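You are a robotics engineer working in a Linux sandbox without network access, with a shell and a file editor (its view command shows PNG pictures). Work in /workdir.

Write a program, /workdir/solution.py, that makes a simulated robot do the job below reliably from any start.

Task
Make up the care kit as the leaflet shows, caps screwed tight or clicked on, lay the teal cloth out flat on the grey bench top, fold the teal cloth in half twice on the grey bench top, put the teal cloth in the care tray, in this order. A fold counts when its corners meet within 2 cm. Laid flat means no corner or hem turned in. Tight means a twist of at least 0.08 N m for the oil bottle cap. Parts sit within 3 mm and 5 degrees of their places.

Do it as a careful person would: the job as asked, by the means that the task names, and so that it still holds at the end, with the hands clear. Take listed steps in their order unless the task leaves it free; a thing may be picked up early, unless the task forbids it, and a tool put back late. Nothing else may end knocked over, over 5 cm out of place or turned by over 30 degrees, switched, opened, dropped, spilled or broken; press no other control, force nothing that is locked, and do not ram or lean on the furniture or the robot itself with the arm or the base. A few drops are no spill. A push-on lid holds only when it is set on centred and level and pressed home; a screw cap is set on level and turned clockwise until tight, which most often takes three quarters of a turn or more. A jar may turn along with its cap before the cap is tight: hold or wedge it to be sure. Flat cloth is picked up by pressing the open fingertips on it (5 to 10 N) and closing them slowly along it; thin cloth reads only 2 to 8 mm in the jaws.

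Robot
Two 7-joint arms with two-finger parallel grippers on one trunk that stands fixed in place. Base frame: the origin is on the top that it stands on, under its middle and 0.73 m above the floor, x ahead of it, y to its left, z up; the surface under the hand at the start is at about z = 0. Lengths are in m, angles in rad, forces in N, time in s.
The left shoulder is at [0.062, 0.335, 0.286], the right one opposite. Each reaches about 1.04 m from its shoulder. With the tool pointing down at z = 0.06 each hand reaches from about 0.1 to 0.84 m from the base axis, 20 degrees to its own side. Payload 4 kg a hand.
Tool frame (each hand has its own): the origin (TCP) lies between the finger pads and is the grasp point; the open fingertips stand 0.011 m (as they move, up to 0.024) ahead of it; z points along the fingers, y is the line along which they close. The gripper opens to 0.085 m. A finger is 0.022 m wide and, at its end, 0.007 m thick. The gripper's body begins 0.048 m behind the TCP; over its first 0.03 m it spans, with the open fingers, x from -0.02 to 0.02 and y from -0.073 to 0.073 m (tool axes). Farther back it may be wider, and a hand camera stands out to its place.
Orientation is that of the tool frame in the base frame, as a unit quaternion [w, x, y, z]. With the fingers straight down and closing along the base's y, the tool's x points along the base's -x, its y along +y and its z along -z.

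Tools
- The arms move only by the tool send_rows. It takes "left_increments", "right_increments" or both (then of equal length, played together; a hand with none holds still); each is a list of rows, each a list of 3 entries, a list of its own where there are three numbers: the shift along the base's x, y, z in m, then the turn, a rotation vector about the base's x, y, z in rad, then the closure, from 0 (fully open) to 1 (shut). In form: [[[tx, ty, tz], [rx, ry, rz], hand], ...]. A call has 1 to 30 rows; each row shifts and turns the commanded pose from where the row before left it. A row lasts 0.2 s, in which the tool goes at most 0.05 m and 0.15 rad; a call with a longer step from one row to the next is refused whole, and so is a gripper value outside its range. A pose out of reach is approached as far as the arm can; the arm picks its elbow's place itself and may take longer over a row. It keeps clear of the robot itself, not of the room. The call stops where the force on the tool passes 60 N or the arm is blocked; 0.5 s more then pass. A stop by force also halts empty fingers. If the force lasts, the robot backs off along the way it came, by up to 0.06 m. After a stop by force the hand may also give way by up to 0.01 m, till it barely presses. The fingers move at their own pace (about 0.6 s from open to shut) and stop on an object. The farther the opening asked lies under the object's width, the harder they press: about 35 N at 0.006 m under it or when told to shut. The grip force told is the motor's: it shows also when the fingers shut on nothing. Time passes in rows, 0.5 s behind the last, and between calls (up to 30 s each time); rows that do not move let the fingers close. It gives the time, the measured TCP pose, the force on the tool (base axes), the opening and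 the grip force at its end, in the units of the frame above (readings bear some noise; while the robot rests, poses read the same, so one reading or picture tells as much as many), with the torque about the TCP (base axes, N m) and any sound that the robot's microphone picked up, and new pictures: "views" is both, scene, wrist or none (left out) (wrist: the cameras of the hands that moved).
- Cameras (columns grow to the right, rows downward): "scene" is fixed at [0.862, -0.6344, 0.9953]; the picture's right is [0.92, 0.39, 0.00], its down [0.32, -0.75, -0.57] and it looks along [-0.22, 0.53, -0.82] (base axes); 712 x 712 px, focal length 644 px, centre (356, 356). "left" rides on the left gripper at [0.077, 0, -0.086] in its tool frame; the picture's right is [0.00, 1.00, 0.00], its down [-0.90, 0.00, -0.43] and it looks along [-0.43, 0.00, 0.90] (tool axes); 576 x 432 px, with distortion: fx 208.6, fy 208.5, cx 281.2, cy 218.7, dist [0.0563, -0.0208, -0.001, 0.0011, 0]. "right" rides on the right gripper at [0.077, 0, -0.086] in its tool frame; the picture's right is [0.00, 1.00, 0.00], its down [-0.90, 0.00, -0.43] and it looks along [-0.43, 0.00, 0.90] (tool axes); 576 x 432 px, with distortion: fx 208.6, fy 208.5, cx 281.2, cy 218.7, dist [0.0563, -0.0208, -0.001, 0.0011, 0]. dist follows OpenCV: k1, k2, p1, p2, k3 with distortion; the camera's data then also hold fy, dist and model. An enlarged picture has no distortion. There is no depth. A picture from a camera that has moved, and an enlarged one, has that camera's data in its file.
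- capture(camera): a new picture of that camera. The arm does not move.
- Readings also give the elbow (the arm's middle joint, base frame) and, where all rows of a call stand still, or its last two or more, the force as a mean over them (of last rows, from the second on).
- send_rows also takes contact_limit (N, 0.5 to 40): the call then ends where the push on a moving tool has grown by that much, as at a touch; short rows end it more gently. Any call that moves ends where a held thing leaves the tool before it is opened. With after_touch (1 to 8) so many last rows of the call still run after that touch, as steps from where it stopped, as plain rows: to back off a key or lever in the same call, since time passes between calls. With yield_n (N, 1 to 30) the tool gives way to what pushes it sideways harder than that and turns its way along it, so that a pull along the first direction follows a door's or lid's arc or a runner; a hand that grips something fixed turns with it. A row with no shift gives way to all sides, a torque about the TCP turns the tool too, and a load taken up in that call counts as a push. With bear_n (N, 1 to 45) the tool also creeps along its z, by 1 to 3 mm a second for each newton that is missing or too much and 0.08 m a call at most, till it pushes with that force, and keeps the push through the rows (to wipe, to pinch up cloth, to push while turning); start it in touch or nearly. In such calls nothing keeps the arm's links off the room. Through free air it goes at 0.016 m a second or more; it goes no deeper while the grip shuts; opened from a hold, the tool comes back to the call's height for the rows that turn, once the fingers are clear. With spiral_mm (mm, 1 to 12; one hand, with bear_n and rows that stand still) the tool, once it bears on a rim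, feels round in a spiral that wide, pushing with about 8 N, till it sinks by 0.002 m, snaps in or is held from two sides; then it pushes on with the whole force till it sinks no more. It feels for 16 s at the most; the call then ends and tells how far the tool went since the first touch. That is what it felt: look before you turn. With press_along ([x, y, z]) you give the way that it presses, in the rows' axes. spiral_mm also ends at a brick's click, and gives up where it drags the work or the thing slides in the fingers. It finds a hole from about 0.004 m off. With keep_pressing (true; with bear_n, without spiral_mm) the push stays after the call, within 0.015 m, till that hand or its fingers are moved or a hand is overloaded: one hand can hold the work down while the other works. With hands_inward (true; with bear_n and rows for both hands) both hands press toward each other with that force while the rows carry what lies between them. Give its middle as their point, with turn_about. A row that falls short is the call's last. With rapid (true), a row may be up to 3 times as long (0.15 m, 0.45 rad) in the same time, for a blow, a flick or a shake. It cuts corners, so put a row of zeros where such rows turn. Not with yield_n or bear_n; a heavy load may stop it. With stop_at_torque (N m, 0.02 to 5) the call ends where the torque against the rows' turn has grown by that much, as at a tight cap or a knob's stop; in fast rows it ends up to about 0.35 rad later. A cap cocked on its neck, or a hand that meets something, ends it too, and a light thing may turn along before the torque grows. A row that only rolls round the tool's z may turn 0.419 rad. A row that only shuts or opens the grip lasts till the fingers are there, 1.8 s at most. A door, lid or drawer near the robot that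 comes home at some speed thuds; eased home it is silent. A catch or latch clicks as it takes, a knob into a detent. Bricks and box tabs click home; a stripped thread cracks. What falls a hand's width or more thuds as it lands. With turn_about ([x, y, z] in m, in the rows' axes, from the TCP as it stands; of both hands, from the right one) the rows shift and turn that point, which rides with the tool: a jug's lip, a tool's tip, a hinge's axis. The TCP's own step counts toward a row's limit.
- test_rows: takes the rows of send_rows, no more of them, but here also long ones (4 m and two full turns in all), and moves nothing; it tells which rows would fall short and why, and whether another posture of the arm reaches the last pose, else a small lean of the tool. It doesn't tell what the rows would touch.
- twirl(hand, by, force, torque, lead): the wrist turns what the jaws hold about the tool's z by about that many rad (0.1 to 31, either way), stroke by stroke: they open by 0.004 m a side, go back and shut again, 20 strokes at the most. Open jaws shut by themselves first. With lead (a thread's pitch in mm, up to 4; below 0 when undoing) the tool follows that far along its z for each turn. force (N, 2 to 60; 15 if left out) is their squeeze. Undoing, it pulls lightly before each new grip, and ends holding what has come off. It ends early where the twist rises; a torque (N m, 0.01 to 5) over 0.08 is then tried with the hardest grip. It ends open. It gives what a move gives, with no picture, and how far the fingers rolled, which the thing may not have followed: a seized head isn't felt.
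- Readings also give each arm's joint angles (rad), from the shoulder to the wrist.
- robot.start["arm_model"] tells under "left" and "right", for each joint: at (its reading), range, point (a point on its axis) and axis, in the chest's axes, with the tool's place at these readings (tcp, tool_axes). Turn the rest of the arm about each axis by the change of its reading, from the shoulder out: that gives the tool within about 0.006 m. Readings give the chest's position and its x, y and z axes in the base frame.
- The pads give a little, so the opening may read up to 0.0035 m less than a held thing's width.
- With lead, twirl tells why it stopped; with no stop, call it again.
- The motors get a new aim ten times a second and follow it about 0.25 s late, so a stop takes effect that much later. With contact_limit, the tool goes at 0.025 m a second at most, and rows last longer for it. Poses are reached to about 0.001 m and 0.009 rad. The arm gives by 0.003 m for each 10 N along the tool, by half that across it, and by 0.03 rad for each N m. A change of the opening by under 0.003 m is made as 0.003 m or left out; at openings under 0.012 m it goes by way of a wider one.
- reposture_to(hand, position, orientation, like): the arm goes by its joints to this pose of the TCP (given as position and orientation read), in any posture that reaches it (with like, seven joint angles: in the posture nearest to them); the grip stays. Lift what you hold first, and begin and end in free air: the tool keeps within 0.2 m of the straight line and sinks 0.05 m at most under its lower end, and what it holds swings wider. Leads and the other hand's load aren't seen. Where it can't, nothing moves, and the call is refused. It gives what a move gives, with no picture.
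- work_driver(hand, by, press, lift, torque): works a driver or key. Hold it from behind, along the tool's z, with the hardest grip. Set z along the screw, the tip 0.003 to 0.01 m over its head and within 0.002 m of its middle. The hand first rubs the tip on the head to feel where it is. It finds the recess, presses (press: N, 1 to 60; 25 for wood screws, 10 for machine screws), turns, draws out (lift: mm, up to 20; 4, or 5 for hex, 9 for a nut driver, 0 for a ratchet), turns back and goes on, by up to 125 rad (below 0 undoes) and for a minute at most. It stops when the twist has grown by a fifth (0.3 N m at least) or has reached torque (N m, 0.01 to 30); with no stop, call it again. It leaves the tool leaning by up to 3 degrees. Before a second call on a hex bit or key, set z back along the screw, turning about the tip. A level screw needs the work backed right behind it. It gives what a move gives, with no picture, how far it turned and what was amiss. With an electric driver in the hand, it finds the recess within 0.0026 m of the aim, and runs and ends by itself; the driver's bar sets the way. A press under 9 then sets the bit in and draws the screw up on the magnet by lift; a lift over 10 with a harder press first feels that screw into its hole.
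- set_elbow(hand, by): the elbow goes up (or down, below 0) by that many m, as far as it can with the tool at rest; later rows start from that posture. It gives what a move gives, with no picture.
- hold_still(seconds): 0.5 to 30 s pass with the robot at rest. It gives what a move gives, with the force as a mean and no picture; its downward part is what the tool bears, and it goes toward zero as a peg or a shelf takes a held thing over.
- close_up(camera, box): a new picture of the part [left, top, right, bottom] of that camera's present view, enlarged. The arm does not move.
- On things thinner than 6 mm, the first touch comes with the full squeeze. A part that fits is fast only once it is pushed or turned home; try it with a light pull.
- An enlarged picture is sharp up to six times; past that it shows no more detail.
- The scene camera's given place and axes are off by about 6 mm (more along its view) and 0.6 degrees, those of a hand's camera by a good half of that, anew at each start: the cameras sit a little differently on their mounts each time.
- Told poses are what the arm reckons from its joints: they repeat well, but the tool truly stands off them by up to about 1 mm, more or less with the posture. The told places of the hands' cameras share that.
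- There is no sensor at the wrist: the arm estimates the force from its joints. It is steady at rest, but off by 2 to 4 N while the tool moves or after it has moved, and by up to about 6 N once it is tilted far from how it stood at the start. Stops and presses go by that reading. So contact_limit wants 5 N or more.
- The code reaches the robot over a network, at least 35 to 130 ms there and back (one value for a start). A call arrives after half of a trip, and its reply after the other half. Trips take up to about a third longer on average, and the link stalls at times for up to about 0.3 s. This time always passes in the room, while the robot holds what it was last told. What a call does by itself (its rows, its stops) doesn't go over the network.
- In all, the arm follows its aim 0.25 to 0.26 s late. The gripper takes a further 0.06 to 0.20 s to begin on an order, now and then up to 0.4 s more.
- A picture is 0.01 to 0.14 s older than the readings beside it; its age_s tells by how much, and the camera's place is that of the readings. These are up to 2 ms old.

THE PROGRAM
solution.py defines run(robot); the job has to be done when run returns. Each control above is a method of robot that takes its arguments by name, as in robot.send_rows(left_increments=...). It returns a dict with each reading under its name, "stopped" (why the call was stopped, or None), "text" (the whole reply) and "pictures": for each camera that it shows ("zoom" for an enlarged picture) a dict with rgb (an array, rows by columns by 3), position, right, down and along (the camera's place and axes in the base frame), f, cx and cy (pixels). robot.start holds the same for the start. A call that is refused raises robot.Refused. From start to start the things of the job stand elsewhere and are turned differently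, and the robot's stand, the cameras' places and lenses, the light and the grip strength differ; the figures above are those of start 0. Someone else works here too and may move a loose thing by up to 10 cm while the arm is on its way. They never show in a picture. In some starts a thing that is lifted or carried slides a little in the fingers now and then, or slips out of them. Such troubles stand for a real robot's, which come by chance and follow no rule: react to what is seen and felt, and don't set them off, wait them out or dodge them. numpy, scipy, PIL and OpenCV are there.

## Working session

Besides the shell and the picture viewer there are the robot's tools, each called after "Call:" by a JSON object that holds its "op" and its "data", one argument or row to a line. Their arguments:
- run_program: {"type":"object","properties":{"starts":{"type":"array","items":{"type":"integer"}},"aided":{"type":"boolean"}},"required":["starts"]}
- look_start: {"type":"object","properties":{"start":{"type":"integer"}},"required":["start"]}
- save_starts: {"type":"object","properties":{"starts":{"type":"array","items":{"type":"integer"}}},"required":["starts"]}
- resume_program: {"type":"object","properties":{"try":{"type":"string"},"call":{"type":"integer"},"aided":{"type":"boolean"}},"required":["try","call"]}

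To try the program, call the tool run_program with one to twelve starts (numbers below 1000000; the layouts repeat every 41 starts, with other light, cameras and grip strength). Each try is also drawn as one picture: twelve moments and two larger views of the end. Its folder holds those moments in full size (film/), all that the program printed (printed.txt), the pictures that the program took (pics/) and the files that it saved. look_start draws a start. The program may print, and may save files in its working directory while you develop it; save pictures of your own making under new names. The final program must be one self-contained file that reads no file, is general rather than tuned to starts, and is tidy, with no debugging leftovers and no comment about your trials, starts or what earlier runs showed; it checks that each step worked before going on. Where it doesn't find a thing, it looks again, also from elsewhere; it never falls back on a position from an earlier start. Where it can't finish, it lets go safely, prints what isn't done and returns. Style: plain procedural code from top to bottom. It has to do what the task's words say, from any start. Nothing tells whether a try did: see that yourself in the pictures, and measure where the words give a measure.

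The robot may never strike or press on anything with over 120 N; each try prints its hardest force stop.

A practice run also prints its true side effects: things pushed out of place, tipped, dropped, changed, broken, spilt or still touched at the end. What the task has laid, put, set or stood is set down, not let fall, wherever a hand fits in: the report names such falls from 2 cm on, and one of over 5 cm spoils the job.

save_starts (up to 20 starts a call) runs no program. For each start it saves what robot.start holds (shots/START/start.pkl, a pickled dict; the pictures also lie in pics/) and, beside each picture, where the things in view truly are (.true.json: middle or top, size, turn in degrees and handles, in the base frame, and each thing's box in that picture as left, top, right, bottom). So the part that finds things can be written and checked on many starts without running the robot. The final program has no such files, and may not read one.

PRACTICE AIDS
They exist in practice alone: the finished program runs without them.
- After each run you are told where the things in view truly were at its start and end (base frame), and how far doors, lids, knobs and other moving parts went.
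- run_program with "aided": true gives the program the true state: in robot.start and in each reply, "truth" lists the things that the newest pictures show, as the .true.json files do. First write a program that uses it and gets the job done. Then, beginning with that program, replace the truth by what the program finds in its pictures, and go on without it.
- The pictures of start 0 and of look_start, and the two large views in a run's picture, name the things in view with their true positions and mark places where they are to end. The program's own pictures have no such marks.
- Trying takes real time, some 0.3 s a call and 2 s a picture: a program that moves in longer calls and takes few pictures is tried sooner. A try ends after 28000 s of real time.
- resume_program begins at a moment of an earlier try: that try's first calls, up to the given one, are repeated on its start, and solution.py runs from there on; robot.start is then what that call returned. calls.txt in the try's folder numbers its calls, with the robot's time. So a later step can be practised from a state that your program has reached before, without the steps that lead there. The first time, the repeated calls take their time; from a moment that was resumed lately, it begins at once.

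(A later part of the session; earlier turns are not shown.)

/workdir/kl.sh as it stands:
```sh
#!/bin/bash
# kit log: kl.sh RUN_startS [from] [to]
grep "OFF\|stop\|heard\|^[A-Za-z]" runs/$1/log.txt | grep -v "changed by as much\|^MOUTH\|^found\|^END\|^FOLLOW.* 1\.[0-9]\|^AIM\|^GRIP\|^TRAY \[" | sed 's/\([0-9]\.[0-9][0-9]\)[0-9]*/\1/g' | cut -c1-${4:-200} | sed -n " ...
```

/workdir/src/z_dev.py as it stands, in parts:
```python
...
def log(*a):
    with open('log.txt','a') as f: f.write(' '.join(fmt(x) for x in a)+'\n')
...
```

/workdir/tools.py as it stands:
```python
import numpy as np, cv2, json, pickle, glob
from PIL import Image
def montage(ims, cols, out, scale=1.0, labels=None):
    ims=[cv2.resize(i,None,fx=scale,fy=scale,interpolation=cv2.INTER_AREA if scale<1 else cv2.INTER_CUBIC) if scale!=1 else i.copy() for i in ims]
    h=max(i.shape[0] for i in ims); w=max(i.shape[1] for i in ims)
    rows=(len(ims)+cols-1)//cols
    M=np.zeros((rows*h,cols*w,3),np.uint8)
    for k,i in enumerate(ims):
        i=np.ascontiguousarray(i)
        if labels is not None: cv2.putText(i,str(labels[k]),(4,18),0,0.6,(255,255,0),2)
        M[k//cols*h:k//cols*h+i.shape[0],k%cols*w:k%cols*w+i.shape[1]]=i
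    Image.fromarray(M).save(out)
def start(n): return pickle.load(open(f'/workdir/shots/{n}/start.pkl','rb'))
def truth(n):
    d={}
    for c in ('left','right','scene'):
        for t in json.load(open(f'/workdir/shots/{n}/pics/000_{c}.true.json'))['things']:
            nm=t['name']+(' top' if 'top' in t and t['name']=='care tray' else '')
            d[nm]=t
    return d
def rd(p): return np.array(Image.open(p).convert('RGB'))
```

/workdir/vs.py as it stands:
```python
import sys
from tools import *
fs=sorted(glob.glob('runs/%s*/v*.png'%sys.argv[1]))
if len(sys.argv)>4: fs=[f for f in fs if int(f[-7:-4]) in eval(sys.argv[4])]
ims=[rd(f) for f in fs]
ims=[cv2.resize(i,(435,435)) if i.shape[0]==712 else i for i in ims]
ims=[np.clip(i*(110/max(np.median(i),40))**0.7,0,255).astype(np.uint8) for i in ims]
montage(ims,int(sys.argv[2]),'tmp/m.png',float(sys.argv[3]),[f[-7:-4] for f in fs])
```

View /workdir/tmp/m.png

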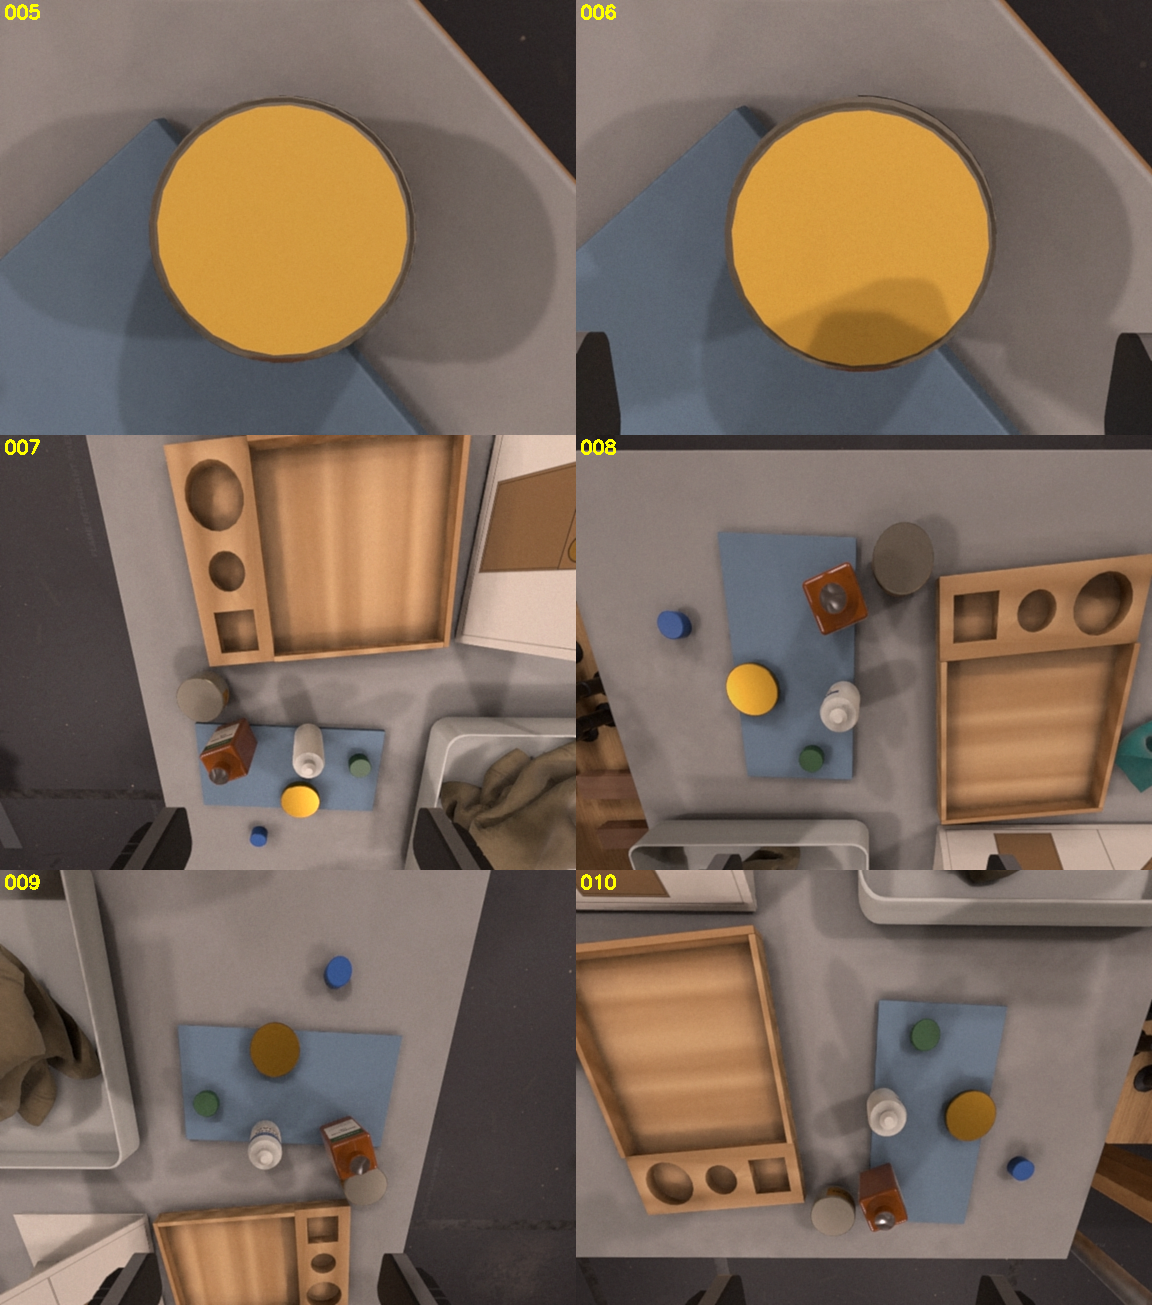

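```bash
cd /workdir; cat > tmp/hand.py <<'E'
import sys,re
sys.path.insert(0,'.')
from tools import *
ims=[];lab=[]
for f in sorted(glob.glob('runs/%s*/log.txt'%sys.argv[1])):
    last=None;n=0
    for l in open(f):
        m=re.match(r'  snap (\d+)',l)
        if m: last=int(m.group(1))
        if l.startswith('INHAND '+sys.argv[2]+' ') and l[len('INHAND '+sys.argv[2])+1].isdigit() and n<int(sys.argv[3]):
            n+=1; ims.append(rd(f[:-7]+'d%03d_hand.png'%last)); lab.append(f.split('start')[1][:-8]+' %d'%last)
montage(ims,3,'tmp/m.png',float(sys.argv[4]),lab)
E
python3 tmp/hand.py 018 "tin lid" 1 0.9
```

```text
(no output)
```

View /workdir/tmp/m.png

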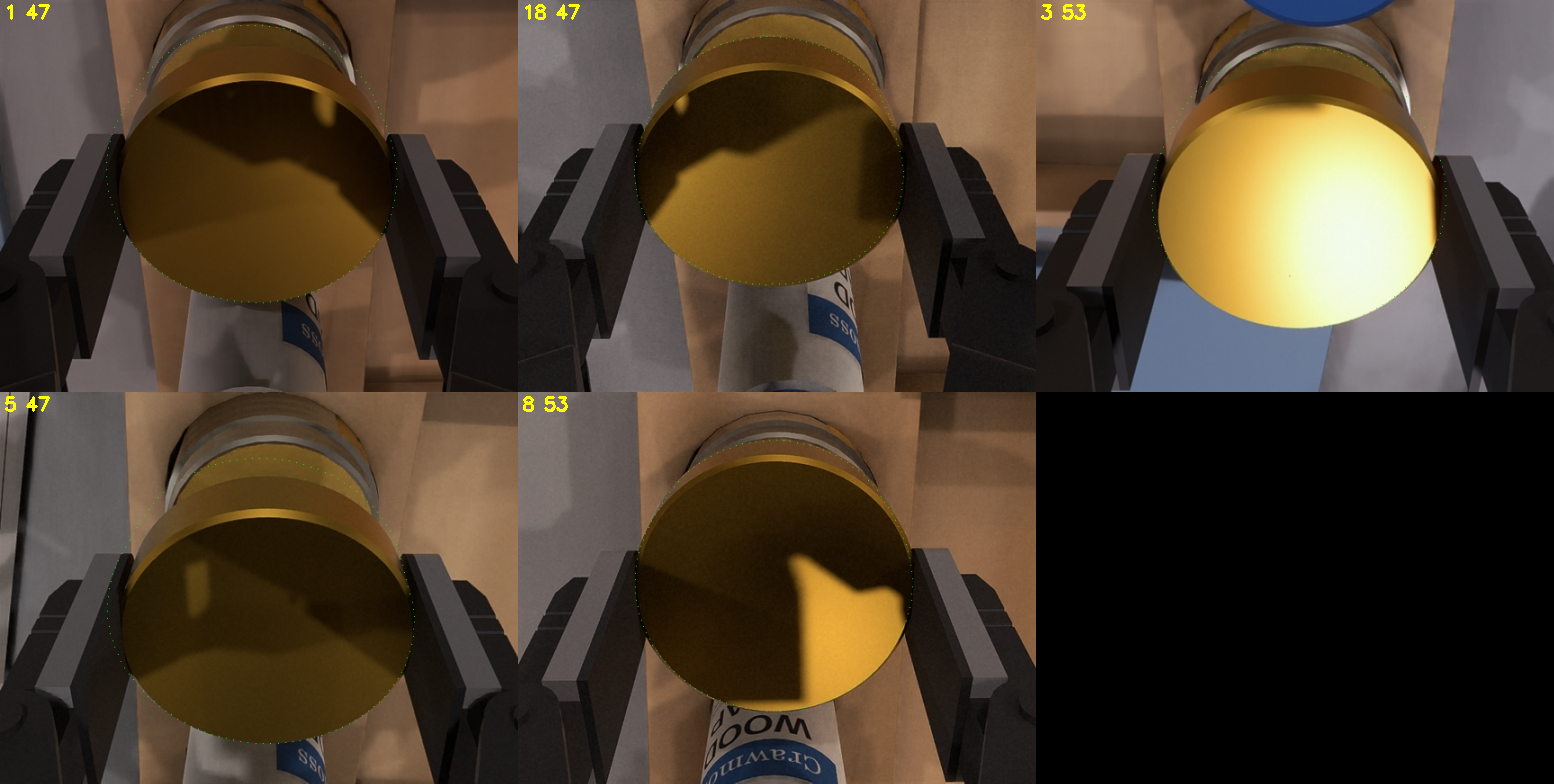

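```bash
cd /workdir; for s in 16 29 8; do echo == $s; ./kl.sh 018_start$s | grep -v "^TRAY\|^DEPTH" | grep -A12 -m1 "True \[" | head -14;  grep "^found soap bottle\( cap\)\? [01]" runs/018_start$s/log.txt | grep "tilt [89]" | sed -n '3,6p'; done; grep -h "heard" runs/018_start18/log.txt | cut -c1-150; grep -h "PRESS\|TWIRL" runs/018*/log.txt | cut -c1-100
```

```text
== 16
PLAN oil bottle 6.90 132.0 0.06 True [-0.18, 0.57, -0.79] -61.75
SURVEY t=228 ((tin [1.0, 0.5, 3.1]))
PLAN oil bottle 2.17 36.0 0.06 False [0.26, -0.77, -0.58] -250.86
INHAND oil bottle 0.98 [-1.27, -0.69, -0.01] 1.21 [-1.79, -0.74, 1.55] [-0.16, 0.92, -0.04] False
  mv t=120.5 w=274 (l 2 [0.45, 0.22, 0.08] e [0.9, 0.2, -17.5] gap 0.04 F [-0.6, -0.8, 0.6] q7 0.04 OFF) stopped in row 2 (left hand): it sank and bears again, or is held from two sides; the commanded
SURVEY t=301 ((oil bottle [0.5, -0.2, 0.9]))
PLAN soap bottle 5.71 90.0 0.05 True [0.25, -0.03, -0.96] -90.48
SURVEY t=358 ((oil bottle [0.4, 0.3, 0.5]))
PLAN soap bottle 5.47 90.0 0.05 True [0.00, -0.00, -1.0] -190.45
SURVEY t=410 ((oil bottle [0.3, 0.3, 0.5]))
PLAN soap bottle 5.39 90.0 0.05 True [-0.00, 0.00, -1.0] -10.54
SURVEY t=469 ((oil bottle [0.4, 0.5, 0.6]))
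PLAN soap bottle 5.47 90.0 0.05 True [0.00, -0.00, -1.0] -190.21
found soap bottle 0.9993 [0.6804, 0.6316, 0.0193] tilt 91.0 yaw 180 err [0.4, -1.4, 1.3] 90 180.0
found soap bottle 1.0113 [0.6801, 0.6315, 0.0195] tilt 90.8 yaw 180 err [0.1, -1.5, 1.5] 90 180.0
found soap bottle 0.9994 [0.6809, 0.6319, 0.0182] tilt 91.6 yaw -180 err [0.9, -1.1, 0.2] 90 180.0
found soap bottle 1.138 [0.5725, 0.301, 0.0247] tilt 90.3 yaw -101 err [-0.5, -1.0, 0.7] 90 -100.0
== 29
PLAN soap bottle cap 5.76 90.0 0.04 True [-0.00, 0.03, -0.99] -89.61
SURVEY t=624 ((oil bottle cap [0.3, 0.3, 1.2]))
PLAN soap bottle cap 5.86 90.0 0.04 True [-0.03, -0.01, -0.99] 22.09
SURVEY t=684 ((oil bottle cap [0.5, 0.2, 0.5]))
PLAN soap bottle cap 5.57 90.0 0.04 True [0.01, 0.00, -0.99] 8.68
SURVEY t=742 ((oil bottle cap [0.4, 0.5, 0.7]))
PLAN soap bottle cap 5.56 90.0 0.04 True [0.01, 0.00, -0.99] 7.73
SURVEY t=803 ((oil bottle cap [0.4, 0.3, 1.2]))
PLAN soap bottle cap 5.57 90.0 0.04 True [0.00, 0.00, -0.99] 7.74
SURVEY t=864 ((oil bottle cap [0.5, 0.5, 1.7]))
PLAN soap bottle cap 5.60 90.0 0.04 True [0.00, 0.00, -1.0] 7.95
SURVEY t=929 ((oil bottle cap [0.4, 0.2, 1.5]))
PLAN soap bottle cap 5.83 90.0 0.04 True [0.00, 0.00, -1.0] 6.41
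found soap bottle cap 1.461 [0.5666, 0.5886, 0.0126] tilt 87.9 yaw 90 err [-0.4, -0.4, -0.4] 90 -1.0
found soap bottle cap 1.4385 [0.5664, 0.5884, 0.0131] tilt 88.0 yaw 90 err [-0.6, -0.6, 0.1] 90 -1.0
found soap bottle cap 1.4781 [0.5666, 0.5885, 0.0127] tilt 88.1 yaw 90 err [-0.4, -0.5, -0.3] 90 -1.0
found soap bottle cap 1.2245 [0.5531, 0.2258, 0.0191] tilt 88.0 yaw -159 err [1.1, -1.2, 0.1] 90 112.0
== 8
PLAN soap bottle 5.96 90.0 0.05 True [0.00, 0.00, -1.0] 89.14
SURVEY t=224 ((oil bottle [0.2, 0.3, 0.3]))
PLAN soap bottle 5.34 48.0 0.05 False [0.64, 0.19, -0.73] 16.62
INHAND soap bottle 1.07 [-2.07, -0.84, 0.00] 1.02 [0.84, 0.60, -0.13] [1.18, -2.37, 0.02] False
  mv t=135.9 w=279 (l 3 [0.54, 0.32, 0.10] e [0.0, 0.0, -113.9] gap 0.08 F [-1.2, -1.1, -0.8] q7 2.71 OFF)
SURVEY t=308 ((soap bottle [0.7, 0.4, 0.2]))
PLAN oil bottle cap 0.32 0.0 0.04 False [0.0, -0.0, -1.0] 84.76
INHAND oil bottle cap 0.82 [0.07, 0.08, -0.00] 1.09 [-0.76, -0.53, 1.25] [-0.22, 0.13, 0.00] False
TWIRL 11.50 None [0.43, 0.26, 0.12]
TWIRL 0.73 the twist at the wrist rose to the torque asked for [0.43, 0.26, 0.12]
SURVEY t=528 ((oil bottle cap [0.3, 0.5, 0.1]))
PLAN soap bottle cap 0.39 0.0 0.04 False [-0.0, 0.0, -1.0] -66.49
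INHAND soap bottle cap 0.85 [-0.72, -0.48, 0.00] 1.13 [-0.21, -0.08, 1.02] [0.55, -0.24, -0.00] False
found soap bottle 1.1147 [0.6038, 0.3636, 0.0183] tilt 90.4 yaw 179 err [-1.2, -0.4, 0.3] 90 179.0
found soap bottle 1.1357 [0.5602, 0.185, 0.0242] tilt 90.3 yaw 106 err [-0.8, 0.0, 0.2] 90 106.0
  mv t=243.4 w=549 (l 8 [0.4585, 0.3012, 0.1127] e [0.7, -0.7, -1.6] gap 0.0256 F [-0.9, 0.6, 17.2] q7 1.309 ) heard: snap
  mv t=273.4 w=621 (l 1 [0.4647, 0.3631, 0.0583] e [0.2, -0.1, 5.0] gap 0.0552 F [0.6, -0.4, 0.2] q7 -1.353 ) heard: snap stopped in row 1 (left hand)
TWIRL 11.502 None [0.4403, 0.3934, 0.1207]
TWIRL 0.733 the twist at the wrist rose to the torque asked for [0.4398, 0.394, 0.12]
PRESS soap bottle cap False -0.0009
TWIRL 11.502 None [0.4521, 0.2433, 0.1259]
TWIRL 0.733 the twist at the wrist rose to the torque asked for [0.4518, 0.2423, 0.1259]
PRESS tin lid False 0.0008
TWIRL 11.502 None [0.4707, 0.3552, 0.1222]
TWIRL 0.716 the twist at the wrist rose to the torque asked for [0.4704, 0.3552, 0.1219]
TWIRL 11.502 None [0.4757, 0.2279, 0.1252]
TWIRL 1.047 the twist at the wrist rose to the torque asked for [0.4758, 0.2281, 0.1248]
PRESS tin lid False 0.0005
TWIRL 11.502 None [0.4506, 0.171, 0.1249]
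TWIRL 0.977 the twist at the wrist rose to the torque asked for [0.451, 0.1699, 0.1244]
TWIRL 11.502 None [0.434, 0.2684, 0.1266]
TWIRL 0.733 the twist at the wrist rose to the torque asked for [0.4344, 0.2695, 0.1258]
PRESS tin lid False 0.0005
PRESS tin lid False 0.0006
```

```bash
cd /workdir; grep -v "^MOUTH\|snap" runs/018_start16/log.txt | sed 's/\([0-9]\.[0-9][0-9][0-9]\)[0-9]*/\1/g' | cut -c1-170 | sed -n '8,62p' | grep -v "^found \(tin lid\|soap\|oil bottle cap\)"; python3 vs.py 018_start16 3 0.8 "[9,10,11,12,13,14]"
```

```text
found oil bottle 1.241 [0.496, 0.531, 0.060] tilt 0.0 yaw -162 err [0.2, -0.9, -0.1] 0 19.0
found tin 1.486 [0.698, 0.475, 0.026] tilt 13.1 yaw -26 err [0.5, -1.6, 1.3] 13 -30.0
SURVEY t=36 ()
PLAN tin 0.796 12.0 0.074 False [-0.027, 0.053, -0.998] -163.529
  mv t=22.2 w=52 (l 15 [0.703, 0.470, 0.134] e [-0.5, 0.5, -0.9] gap 0.074 F [-2.6, 0.2, -0.9] q7 -0.063 )
FOLLOW tin 1.5 [-0.895, 0.731, -0.007] [-0.079, -0.187, 0.019]
  mv t=23.2 w=55 (l 2 [0.700, 0.474, 0.090] e [-0.2, 0.9, -0.2] gap 0.074 F [-2.4, 0.4, -0.7] q7 -0.052 )
FOLLOW tin 1.5 [-0.028, 0.371, 0.113] [0.074, 0.077, -0.017]
  mv t=24.5 w=58 (l 3 [0.699, 0.476, 0.048] e [-0.2, 0.8, -0.2] gap 0.074 F [-2.1, 0.7, -0.7] q7 -0.051 )
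  mv t=26.2 w=63 (l 1 [0.700, 0.476, 0.049] e [0.2, 0.8, 0.7] gap 0.053 F [-1.0, 0.2, 2.4] q7 -0.051 )
GRIP tin 0.053 [-1.0, 0.2, 2.4]
  mv t=30.4 w=74 (l 18 [0.436, 0.349, 0.085] e [0.0, 0.9, -0.1] gap 0.053 F [-1.5, 1.5, -0.2] q7 -2.025 )
INHAND tin 0.987 [-2.021, 0.492, 0.004] 1.220 [-2.476, 0.169, -0.44] [-0.314, 0.801, 0.000] False
TRAY 0.533 [0.153, -0.394, -0.153] 0.056
  mv t=31.5 w=80 (l 1 [0.438, 0.347, 0.073] e [0.0, 1.1, 0.6] gap 0.053 F [-1.3, 0.8, -2.6] q7 -2.025 )
  mv t=32.3 w=81 (l 1 [0.437, 0.347, 0.069] e [-0.2, 1.4, -0.1] gap 0.053 F [-1.2, 0.8, -2.3] q7 -2.019 )
AIM [-0.427, 0.266, -0.693] [-0.026, 0.281, 0.292]
  mv t=34.1 w=86 (l 1 [0.437, 0.347, 0.049] e [-0.7, 1.2, 4.1] gap 0.053 F [-1.8, 1.0, 0.7] q7 -2.002 ) stopped in row 1 (left hand): the force on the tool changed by as 
DEPTH tin [-0.927, 0.066, 0.506]
DEPTH tin [-0.927, 0.066, 0.506]
  mv t=35.0 w=87 (l 1 [0.437, 0.347, 0.049] e [0.0, 0.1, -0.1] gap 0.064 F [-1.6, 1.4, 0.1] q7 -2.002 )
  mv t=36.2 w=89 (l 3 [0.450, 0.335, 0.123] e [1.0, -0.8, 0.7] gap 0.064 F [-1.9, 1.5, -0.5] q7 -2.086 )
  mv t=37.4 w=92 (l 3 [0.450, 0.335, 0.221] e [0.0, -0.4, 1.1] gap 0.085 F [-0.3, 2.2, -0.5] q7 -2.154 )
  mv t=39.3 w=95 (l 6 [0.547, 0.420, 0.314] e [0.7, 0.4, 0.3] gap 0.085 F [-1.6, 0.1, -0.1] q7 -2.562 )
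  mv t=42.1 w=100 (l 11 [0.530, 0.472, 0.314] e [0.5, -0.8, 0.1] gap 0.085 F [-2.2, 0.0, -1.4] q7 -1.04 )
  mv t=45.0 w=106 (l 11 [0.524, 0.42, 0.314] e [1.8, 0.0, 0.5] gap 0.085 F [-1.1, -2.0, -1.2] q7 0.284 )
  mv t=47.9 w=112 (l 11 [0.531, 0.346, 0.314] e [1.0, -0.4, 0.4] gap 0.085 F [-1.0, -0.7, -0.1] q7 1.588 )
TRAY [0.535, 0.299, 0.000] 1.653 0.995 (0.059 0.995 0.093 0.428) None
found oil bottle 1.245 [0.496, 0.531, 0.061] tilt 0.0 yaw 19 err [0.1, -1.0, -0.0] 0 19.0
found tin 1.475 [0.434, 0.350, 0.026] tilt 2.5 yaw 95 err [0.2, -0.9, 0.4] 0 88.0
SURVEY t=114 ((tin [0.5, -0.1, 2.5]))
PLAN oil bottle 0.099 0.0 0.061 False [0.000, -0.000, -1.0] -251.458
  mv t=50.8 w=119 (l 7 [0.496, 0.531, 0.198] e [0.7, 0.1, 0.3] gap 0.062 F [-0.5, -0.8, -0.5] q7 1.719 )
FOLLOW oil bottle 1.313 [-0.426, 0.643, 0.002] [-0.008, -0.006, -0.090]
  mv t=51.8 w=122 (l 2 [0.496, 0.531, 0.153] e [0.4, -0.6, -0.3] gap 0.062 F [-0.8, -0.5, -0.1] q7 1.721 )
FOLLOW oil bottle 1.305 [0.417, -0.251, 0.006] [0.008, -0.004, 0.122]
  mv t=53.5 w=126 (l 4 [0.496, 0.531, 0.086] e [0.7, -0.4, -0.1] gap 0.062 F [-1.0, 0.2, -0.4] q7 1.719 )
  mv t=55.1 w=130 (l 1 [0.496, 0.530, 0.086] e [0.8, -0.6, 0.1] gap 0.041 F [-1.3, 0.0, -0.1] q7 1.719 )
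GRIP oil bottle 0.041 [-1.3, 0.0, -0.1]
  mv t=57.5 w=136 (l 13 [0.465, 0.341, 0.146] e [20.0, 113.8, 25.4] gap 0.0 F [-1.4, -0.3, -2.6] q7 0.6 OFF) stopped in row 9 (left hand): the held thing left the tool; t
  mv t=58.7 w=137 (l 1 [0.465, 0.342, 0.146] e [0.2, 0.3, -0.1] gap 0.051 F [-1.1, -0.2, -2.7] q7 0.602 )
  mv t=60.0 w=140 (l 3 [0.466, 0.341, 0.221] e [0.2, -0.6, 0.6] gap 0.051 F [-1.0, -1.8, -0.2] q7 0.559 )
  mv t=61.2 w=142 (l 1 [0.466, 0.341, 0.221] e [0.1, 0.1, 0.0] gap 0.085 F [-1.1, -1.8, -0.2] q7 0.559 )
  mv t=63.4 w=145 (l 8 [0.53, 0.346, 0.313] e [0.0, -0.5, -0.3] gap 0.085 F [-1.9, -0.4, -1.3] q7 1.621 )
  mv t=66.2 w=151 (l 11 [0.523, 0.419, 0.313] e [0.8, -1.0, -0.4] gap 0.085 F [0.4, 0.4, -1.0] q7 0.328 )
  mv t=69.1 w=157 (l 11 [0.53, 0.472, 0.313] e [0.0, -1.0, -0.1] gap 0.085 F [-2.1, 0.1, 0.1] q7 -0.995 )
  mv t=72.0 w=163 (l 11 [0.546, 0.419, 0.313] e [-0.4, -0.8, -0.1] gap 0.085 F [-0.7, 1.5, -0.4] q7 -2.499 )
```

View /workdir/tmp/m.png

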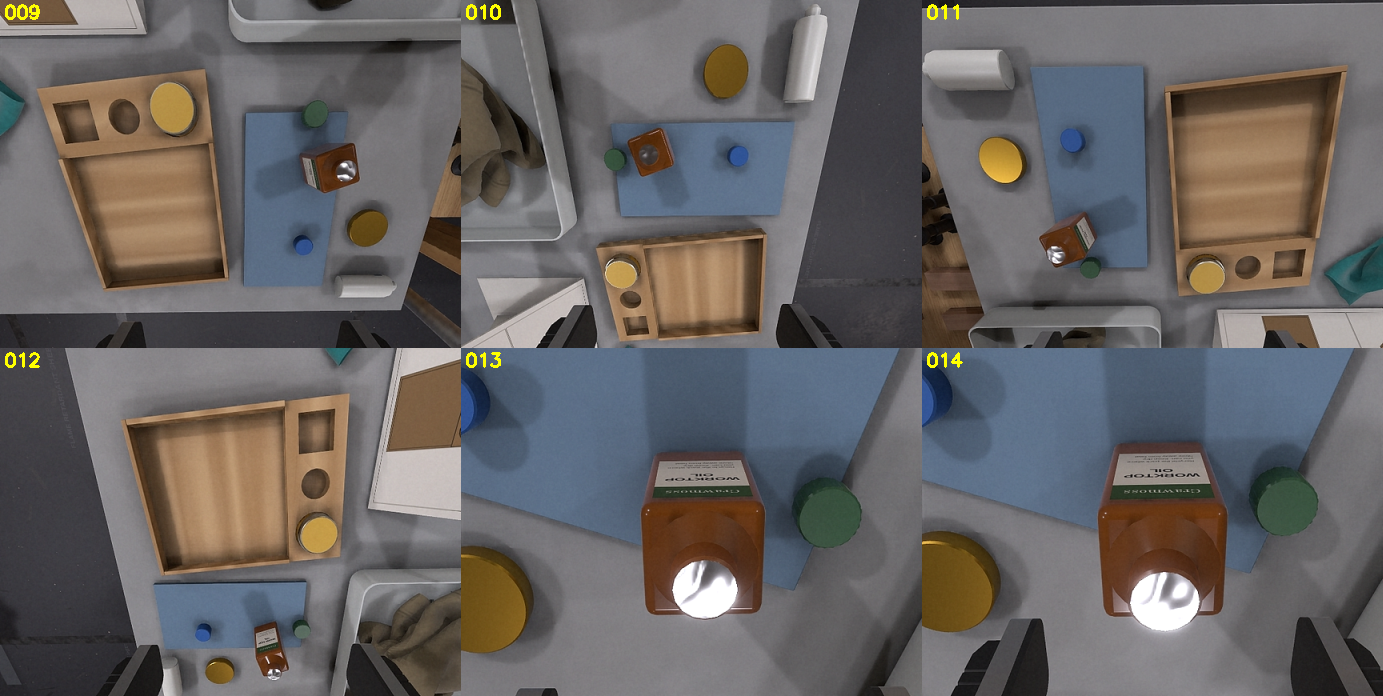

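```bash
cd /workdir; cat > kk.py <<'E'
import sys,os,time,re
sys.path.insert(0,'/workdir')
from mock import *
def surveys(run):
    out=[];ids=[]
    for l in open(f'/workdir/runs/{run}/log.txt'):
        m=re.match(r'  snap (\d+)',l)
        if m: ids.append(int(m.group(1)))
        if l.startswith('TRAY ['): out.append(ids[-4:])
    return out
def lv(run,k):
    v=pickle.load(open(f'/workdir/runs/{run}/v{k:03d}.pkl','rb')); v['rgb']=rd(f'/workdir/runs/{run}/v{k:03d}.png'); return v
class M(Mock):
    def hold_still(s,seconds): return dict(s.r)
def load(run,n,placed=()):
    os.makedirs('/workdir/tmp/mock',exist_ok=True); os.chdir('/workdir/tmp/mock')
    G={}; exec(compile(open('/workdir/solution.py').read(),'solution.py','exec'),G); S=G['S']
    G['dev_begin'](M(7,[])); V=[lv(run,k) for k in surveys(run)[n]]; G['TRUTH'].update(V[-1]['truth']); G['keep_truth']=lambda r:None
    G['log']=lambda *a: print(' '.join(G['fmt'](x) for x in a))
    G['set_white'](V); G['find_tray'](V,n==0)
    b=G['rectangle'](V,'board',0.008); S['board']=b[0],G['rot'](G['EZ']*b[1])
    S['placed']=list(placed); S['things']={p:G['seat_of'](p) for p in placed}
    return G,S,V
E
cat > tmp/t11.py <<'E'
exec(open('kk.py').read())
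for run,n,name,placed in (('018_start29',8,'soap bottle cap',('tin','oil bottle','soap bottle','oil bottle cap')),('018_start16',8,'soap bottle',('tin','oil bottle'))):
    G,S,V=load(run,n,placed); G['find_part'](name,V); c,R=S['things'][name]
    for cost,g,gap in G['ways_to_take'](name)[:12]:
        pose=c+R@g[0],R@g[1]
        print(round(cost,2),round(np.degrees(np.arccos(-g[1][2,2]))),np.round(pose[1][:,2],2),round(gap,3),round(G['strain']('left',pose[0]-0.06*pose[1][:,2],pose[1]),2),[round(G['ways_to_set'](name,g,a,[pose])[0][0],2) for a in (False,True)])
E
python3 tmp/t11.py
```

```text
TRAY [0.5485, 0.2665, 0.0003] 0.1414 0.8003 (0.1435 0.3614 0.0902 0.8003) None
MOUTH soap bottle cap 0.0225
found soap bottle cap 1.1868 [0.5555, 0.223, 0.0195] tilt 90.5 yaw 52 err [1.5, -1.0, 0.5] 90 -82.0
1.98 90 [ 0.01  0.   -1.  ] 0.046 0 [np.float64(24.41), np.float64(3.69)]
1.98 90 [ 0.01  0.   -1.  ] 0.046 0 [np.float64(20.15), np.float64(4.82)]
3.86 90 [ 0.04 -0.26 -0.97] 0.046 0 [np.float64(24.41), np.float64(3.69)]
3.86 90 [ 0.04 -0.26 -0.97] 0.046 0 [np.float64(19.73), np.float64(4.49)]
3.86 90 [-0.02  0.26 -0.97] 0.046 0 [np.float64(19.48), np.float64(4.53)]
3.86 90 [-0.02  0.26 -0.97] 0.046 0 [np.float64(24.41), np.float64(3.69)]
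4.01 90 [ 0.04 -0.26 -0.97] 0.035 0 [np.float64(24.41), np.float64(3.69)]
4.01 90 [ 0.04 -0.26 -0.97] 0.035 0 [np.float64(19.73), np.float64(4.49)]
4.01 90 [-0.02  0.26 -0.97] 0.035 0 [np.float64(19.48), np.float64(4.53)]
4.01 90 [-0.02  0.26 -0.97] 0.035 0 [np.float64(24.41), np.float64(3.69)]
9.62 48 [ 0.67  0.09 -0.74] 0.046 1.7 [np.float64(5.66), np.float64(2.78)]
9.62 48 [ 0.67  0.09 -0.74] 0.046 1.7 [np.float64(5.12), np.float64(3.1)]
TRAY [0.5367, 0.3004, 0.0002] 1.6547 0.8885 (0.1054 0.8885 0.1183 0.4184) None
found soap bottle 1.1401 [0.5766, 0.3027, 0.0246] tilt 90.4 yaw -100 err [-0.4, -1.3, 0.6] 90 -100.0
1.87 90 [ 0.01 -0.   -1.  ] 0.056 0 [np.float64(22.08), np.float64(3.72)]
1.87 90 [ 0.01 -0.   -1.  ] 0.056 0 [np.float64(9.61), np.float64(3.88)]
2.27 90 [ 0.01 -0.   -1.  ] 0.056 0 [np.float64(28.08), np.float64(3.72)]
2.27 90 [ 0.01 -0.   -1.  ] 0.056 0 [np.float64(15.62), np.float64(3.89)]
2.53 90 [-0.04 -0.26 -0.97] 0.056 0 [np.float64(22.07), np.float64(3.72)]
2.53 90 [ 0.05  0.25 -0.97] 0.056 0 [np.float64(22.09), np.float64(3.72)]
2.53 90 [-0.04 -0.26 -0.97] 0.056 0 [np.float64(9.29), np.float64(3.66)]
2.53 90 [ 0.05  0.25 -0.97] 0.056 0 [np.float64(9.94), np.float64(4.21)]
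2.85 90 [-0.04 -0.26 -0.97] 0.056 0 [np.float64(28.07), np.float64(3.72)]
2.85 90 [ 0.05  0.25 -0.97] 0.056 0 [np.float64(28.09), np.float64(3.72)]
2.85 90 [-0.04 -0.26 -0.97] 0.056 0 [np.float64(15.31), np.float64(3.68)]
2.85 90 [ 0.05  0.25 -0.97] 0.056 0 [np.float64(15.94), np.float64(4.2)]
```

```bash
cd /workdir; grep -A1 "^MOUTH soap bottle cap" runs/018_start29/log.txt | grep -v "^--" | awk '/MOUTH/{printf "%s ",$NF} /found/{print $6,$7,$8,$10,$12,$NF}' | cut -c1-100 | tail -22
```

```text
-0.41 [0.5666, 0.5886, 0.0126] 87.9 90 -1.0
-0.3565 [0.5664, 0.5884, 0.0131] 88.0 90 -1.0
-0.3371 [0.5666, 0.5885, 0.0127] 88.1 90 -1.0
-0.0424 [0.5531, 0.2258, 0.0191] 88.0 -159 112.0
-0.0298 [0.557, 0.2238, 0.0193] 90.6 -8 99.0
-0.0138 [0.5562, 0.225, 0.0198] 90.7 1 98.0
-0.0203 [0.5554, 0.223, 0.0195] 90.6 -2 -82.0
-0.0251 [0.5546, 0.2265, 0.019] 90.3 -22 -82.0
-0.0039 [0.5563, 0.2297, 0.0183] 90.5 -1 97.0
-0.0242 [0.554, 0.2282, 0.0197] 90.6 29 98.0
-0.0146 [0.5562, 0.2246, 0.0196] 90.0 95 97.0
-0.0129 [0.5531, 0.231, 0.0194] 90.2 9 97.0
-0.0173 [0.5549, 0.2294, 0.02] 90.5 19 97.0
-0.0083 [0.5553, 0.226, 0.0185] 90.4 20 98.0
-0.018 [0.5544, 0.2213, 0.0196] 90.0 83 99.0
-0.0116 [0.555, 0.2261, 0.0193] 90.7 40 99.0
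-0.0143 [0.555, 0.2257, 0.0195] 90.3 18 98.0
-0.0279 [0.5543, 0.2276, 0.0204] 90.7 25 98.0
-0.019 [0.5556, 0.2217, 0.0199] 90.9 21 98.0
-0.0053 [0.555, 0.2288, 0.0192] 90.1 75 98.0
0.0182 [0.5561, 0.2223, 0.019] 90.2 -15 98.0
-0.0226 [0.5562, 0.2249, 0.0199] 90.5 22 98.0
```

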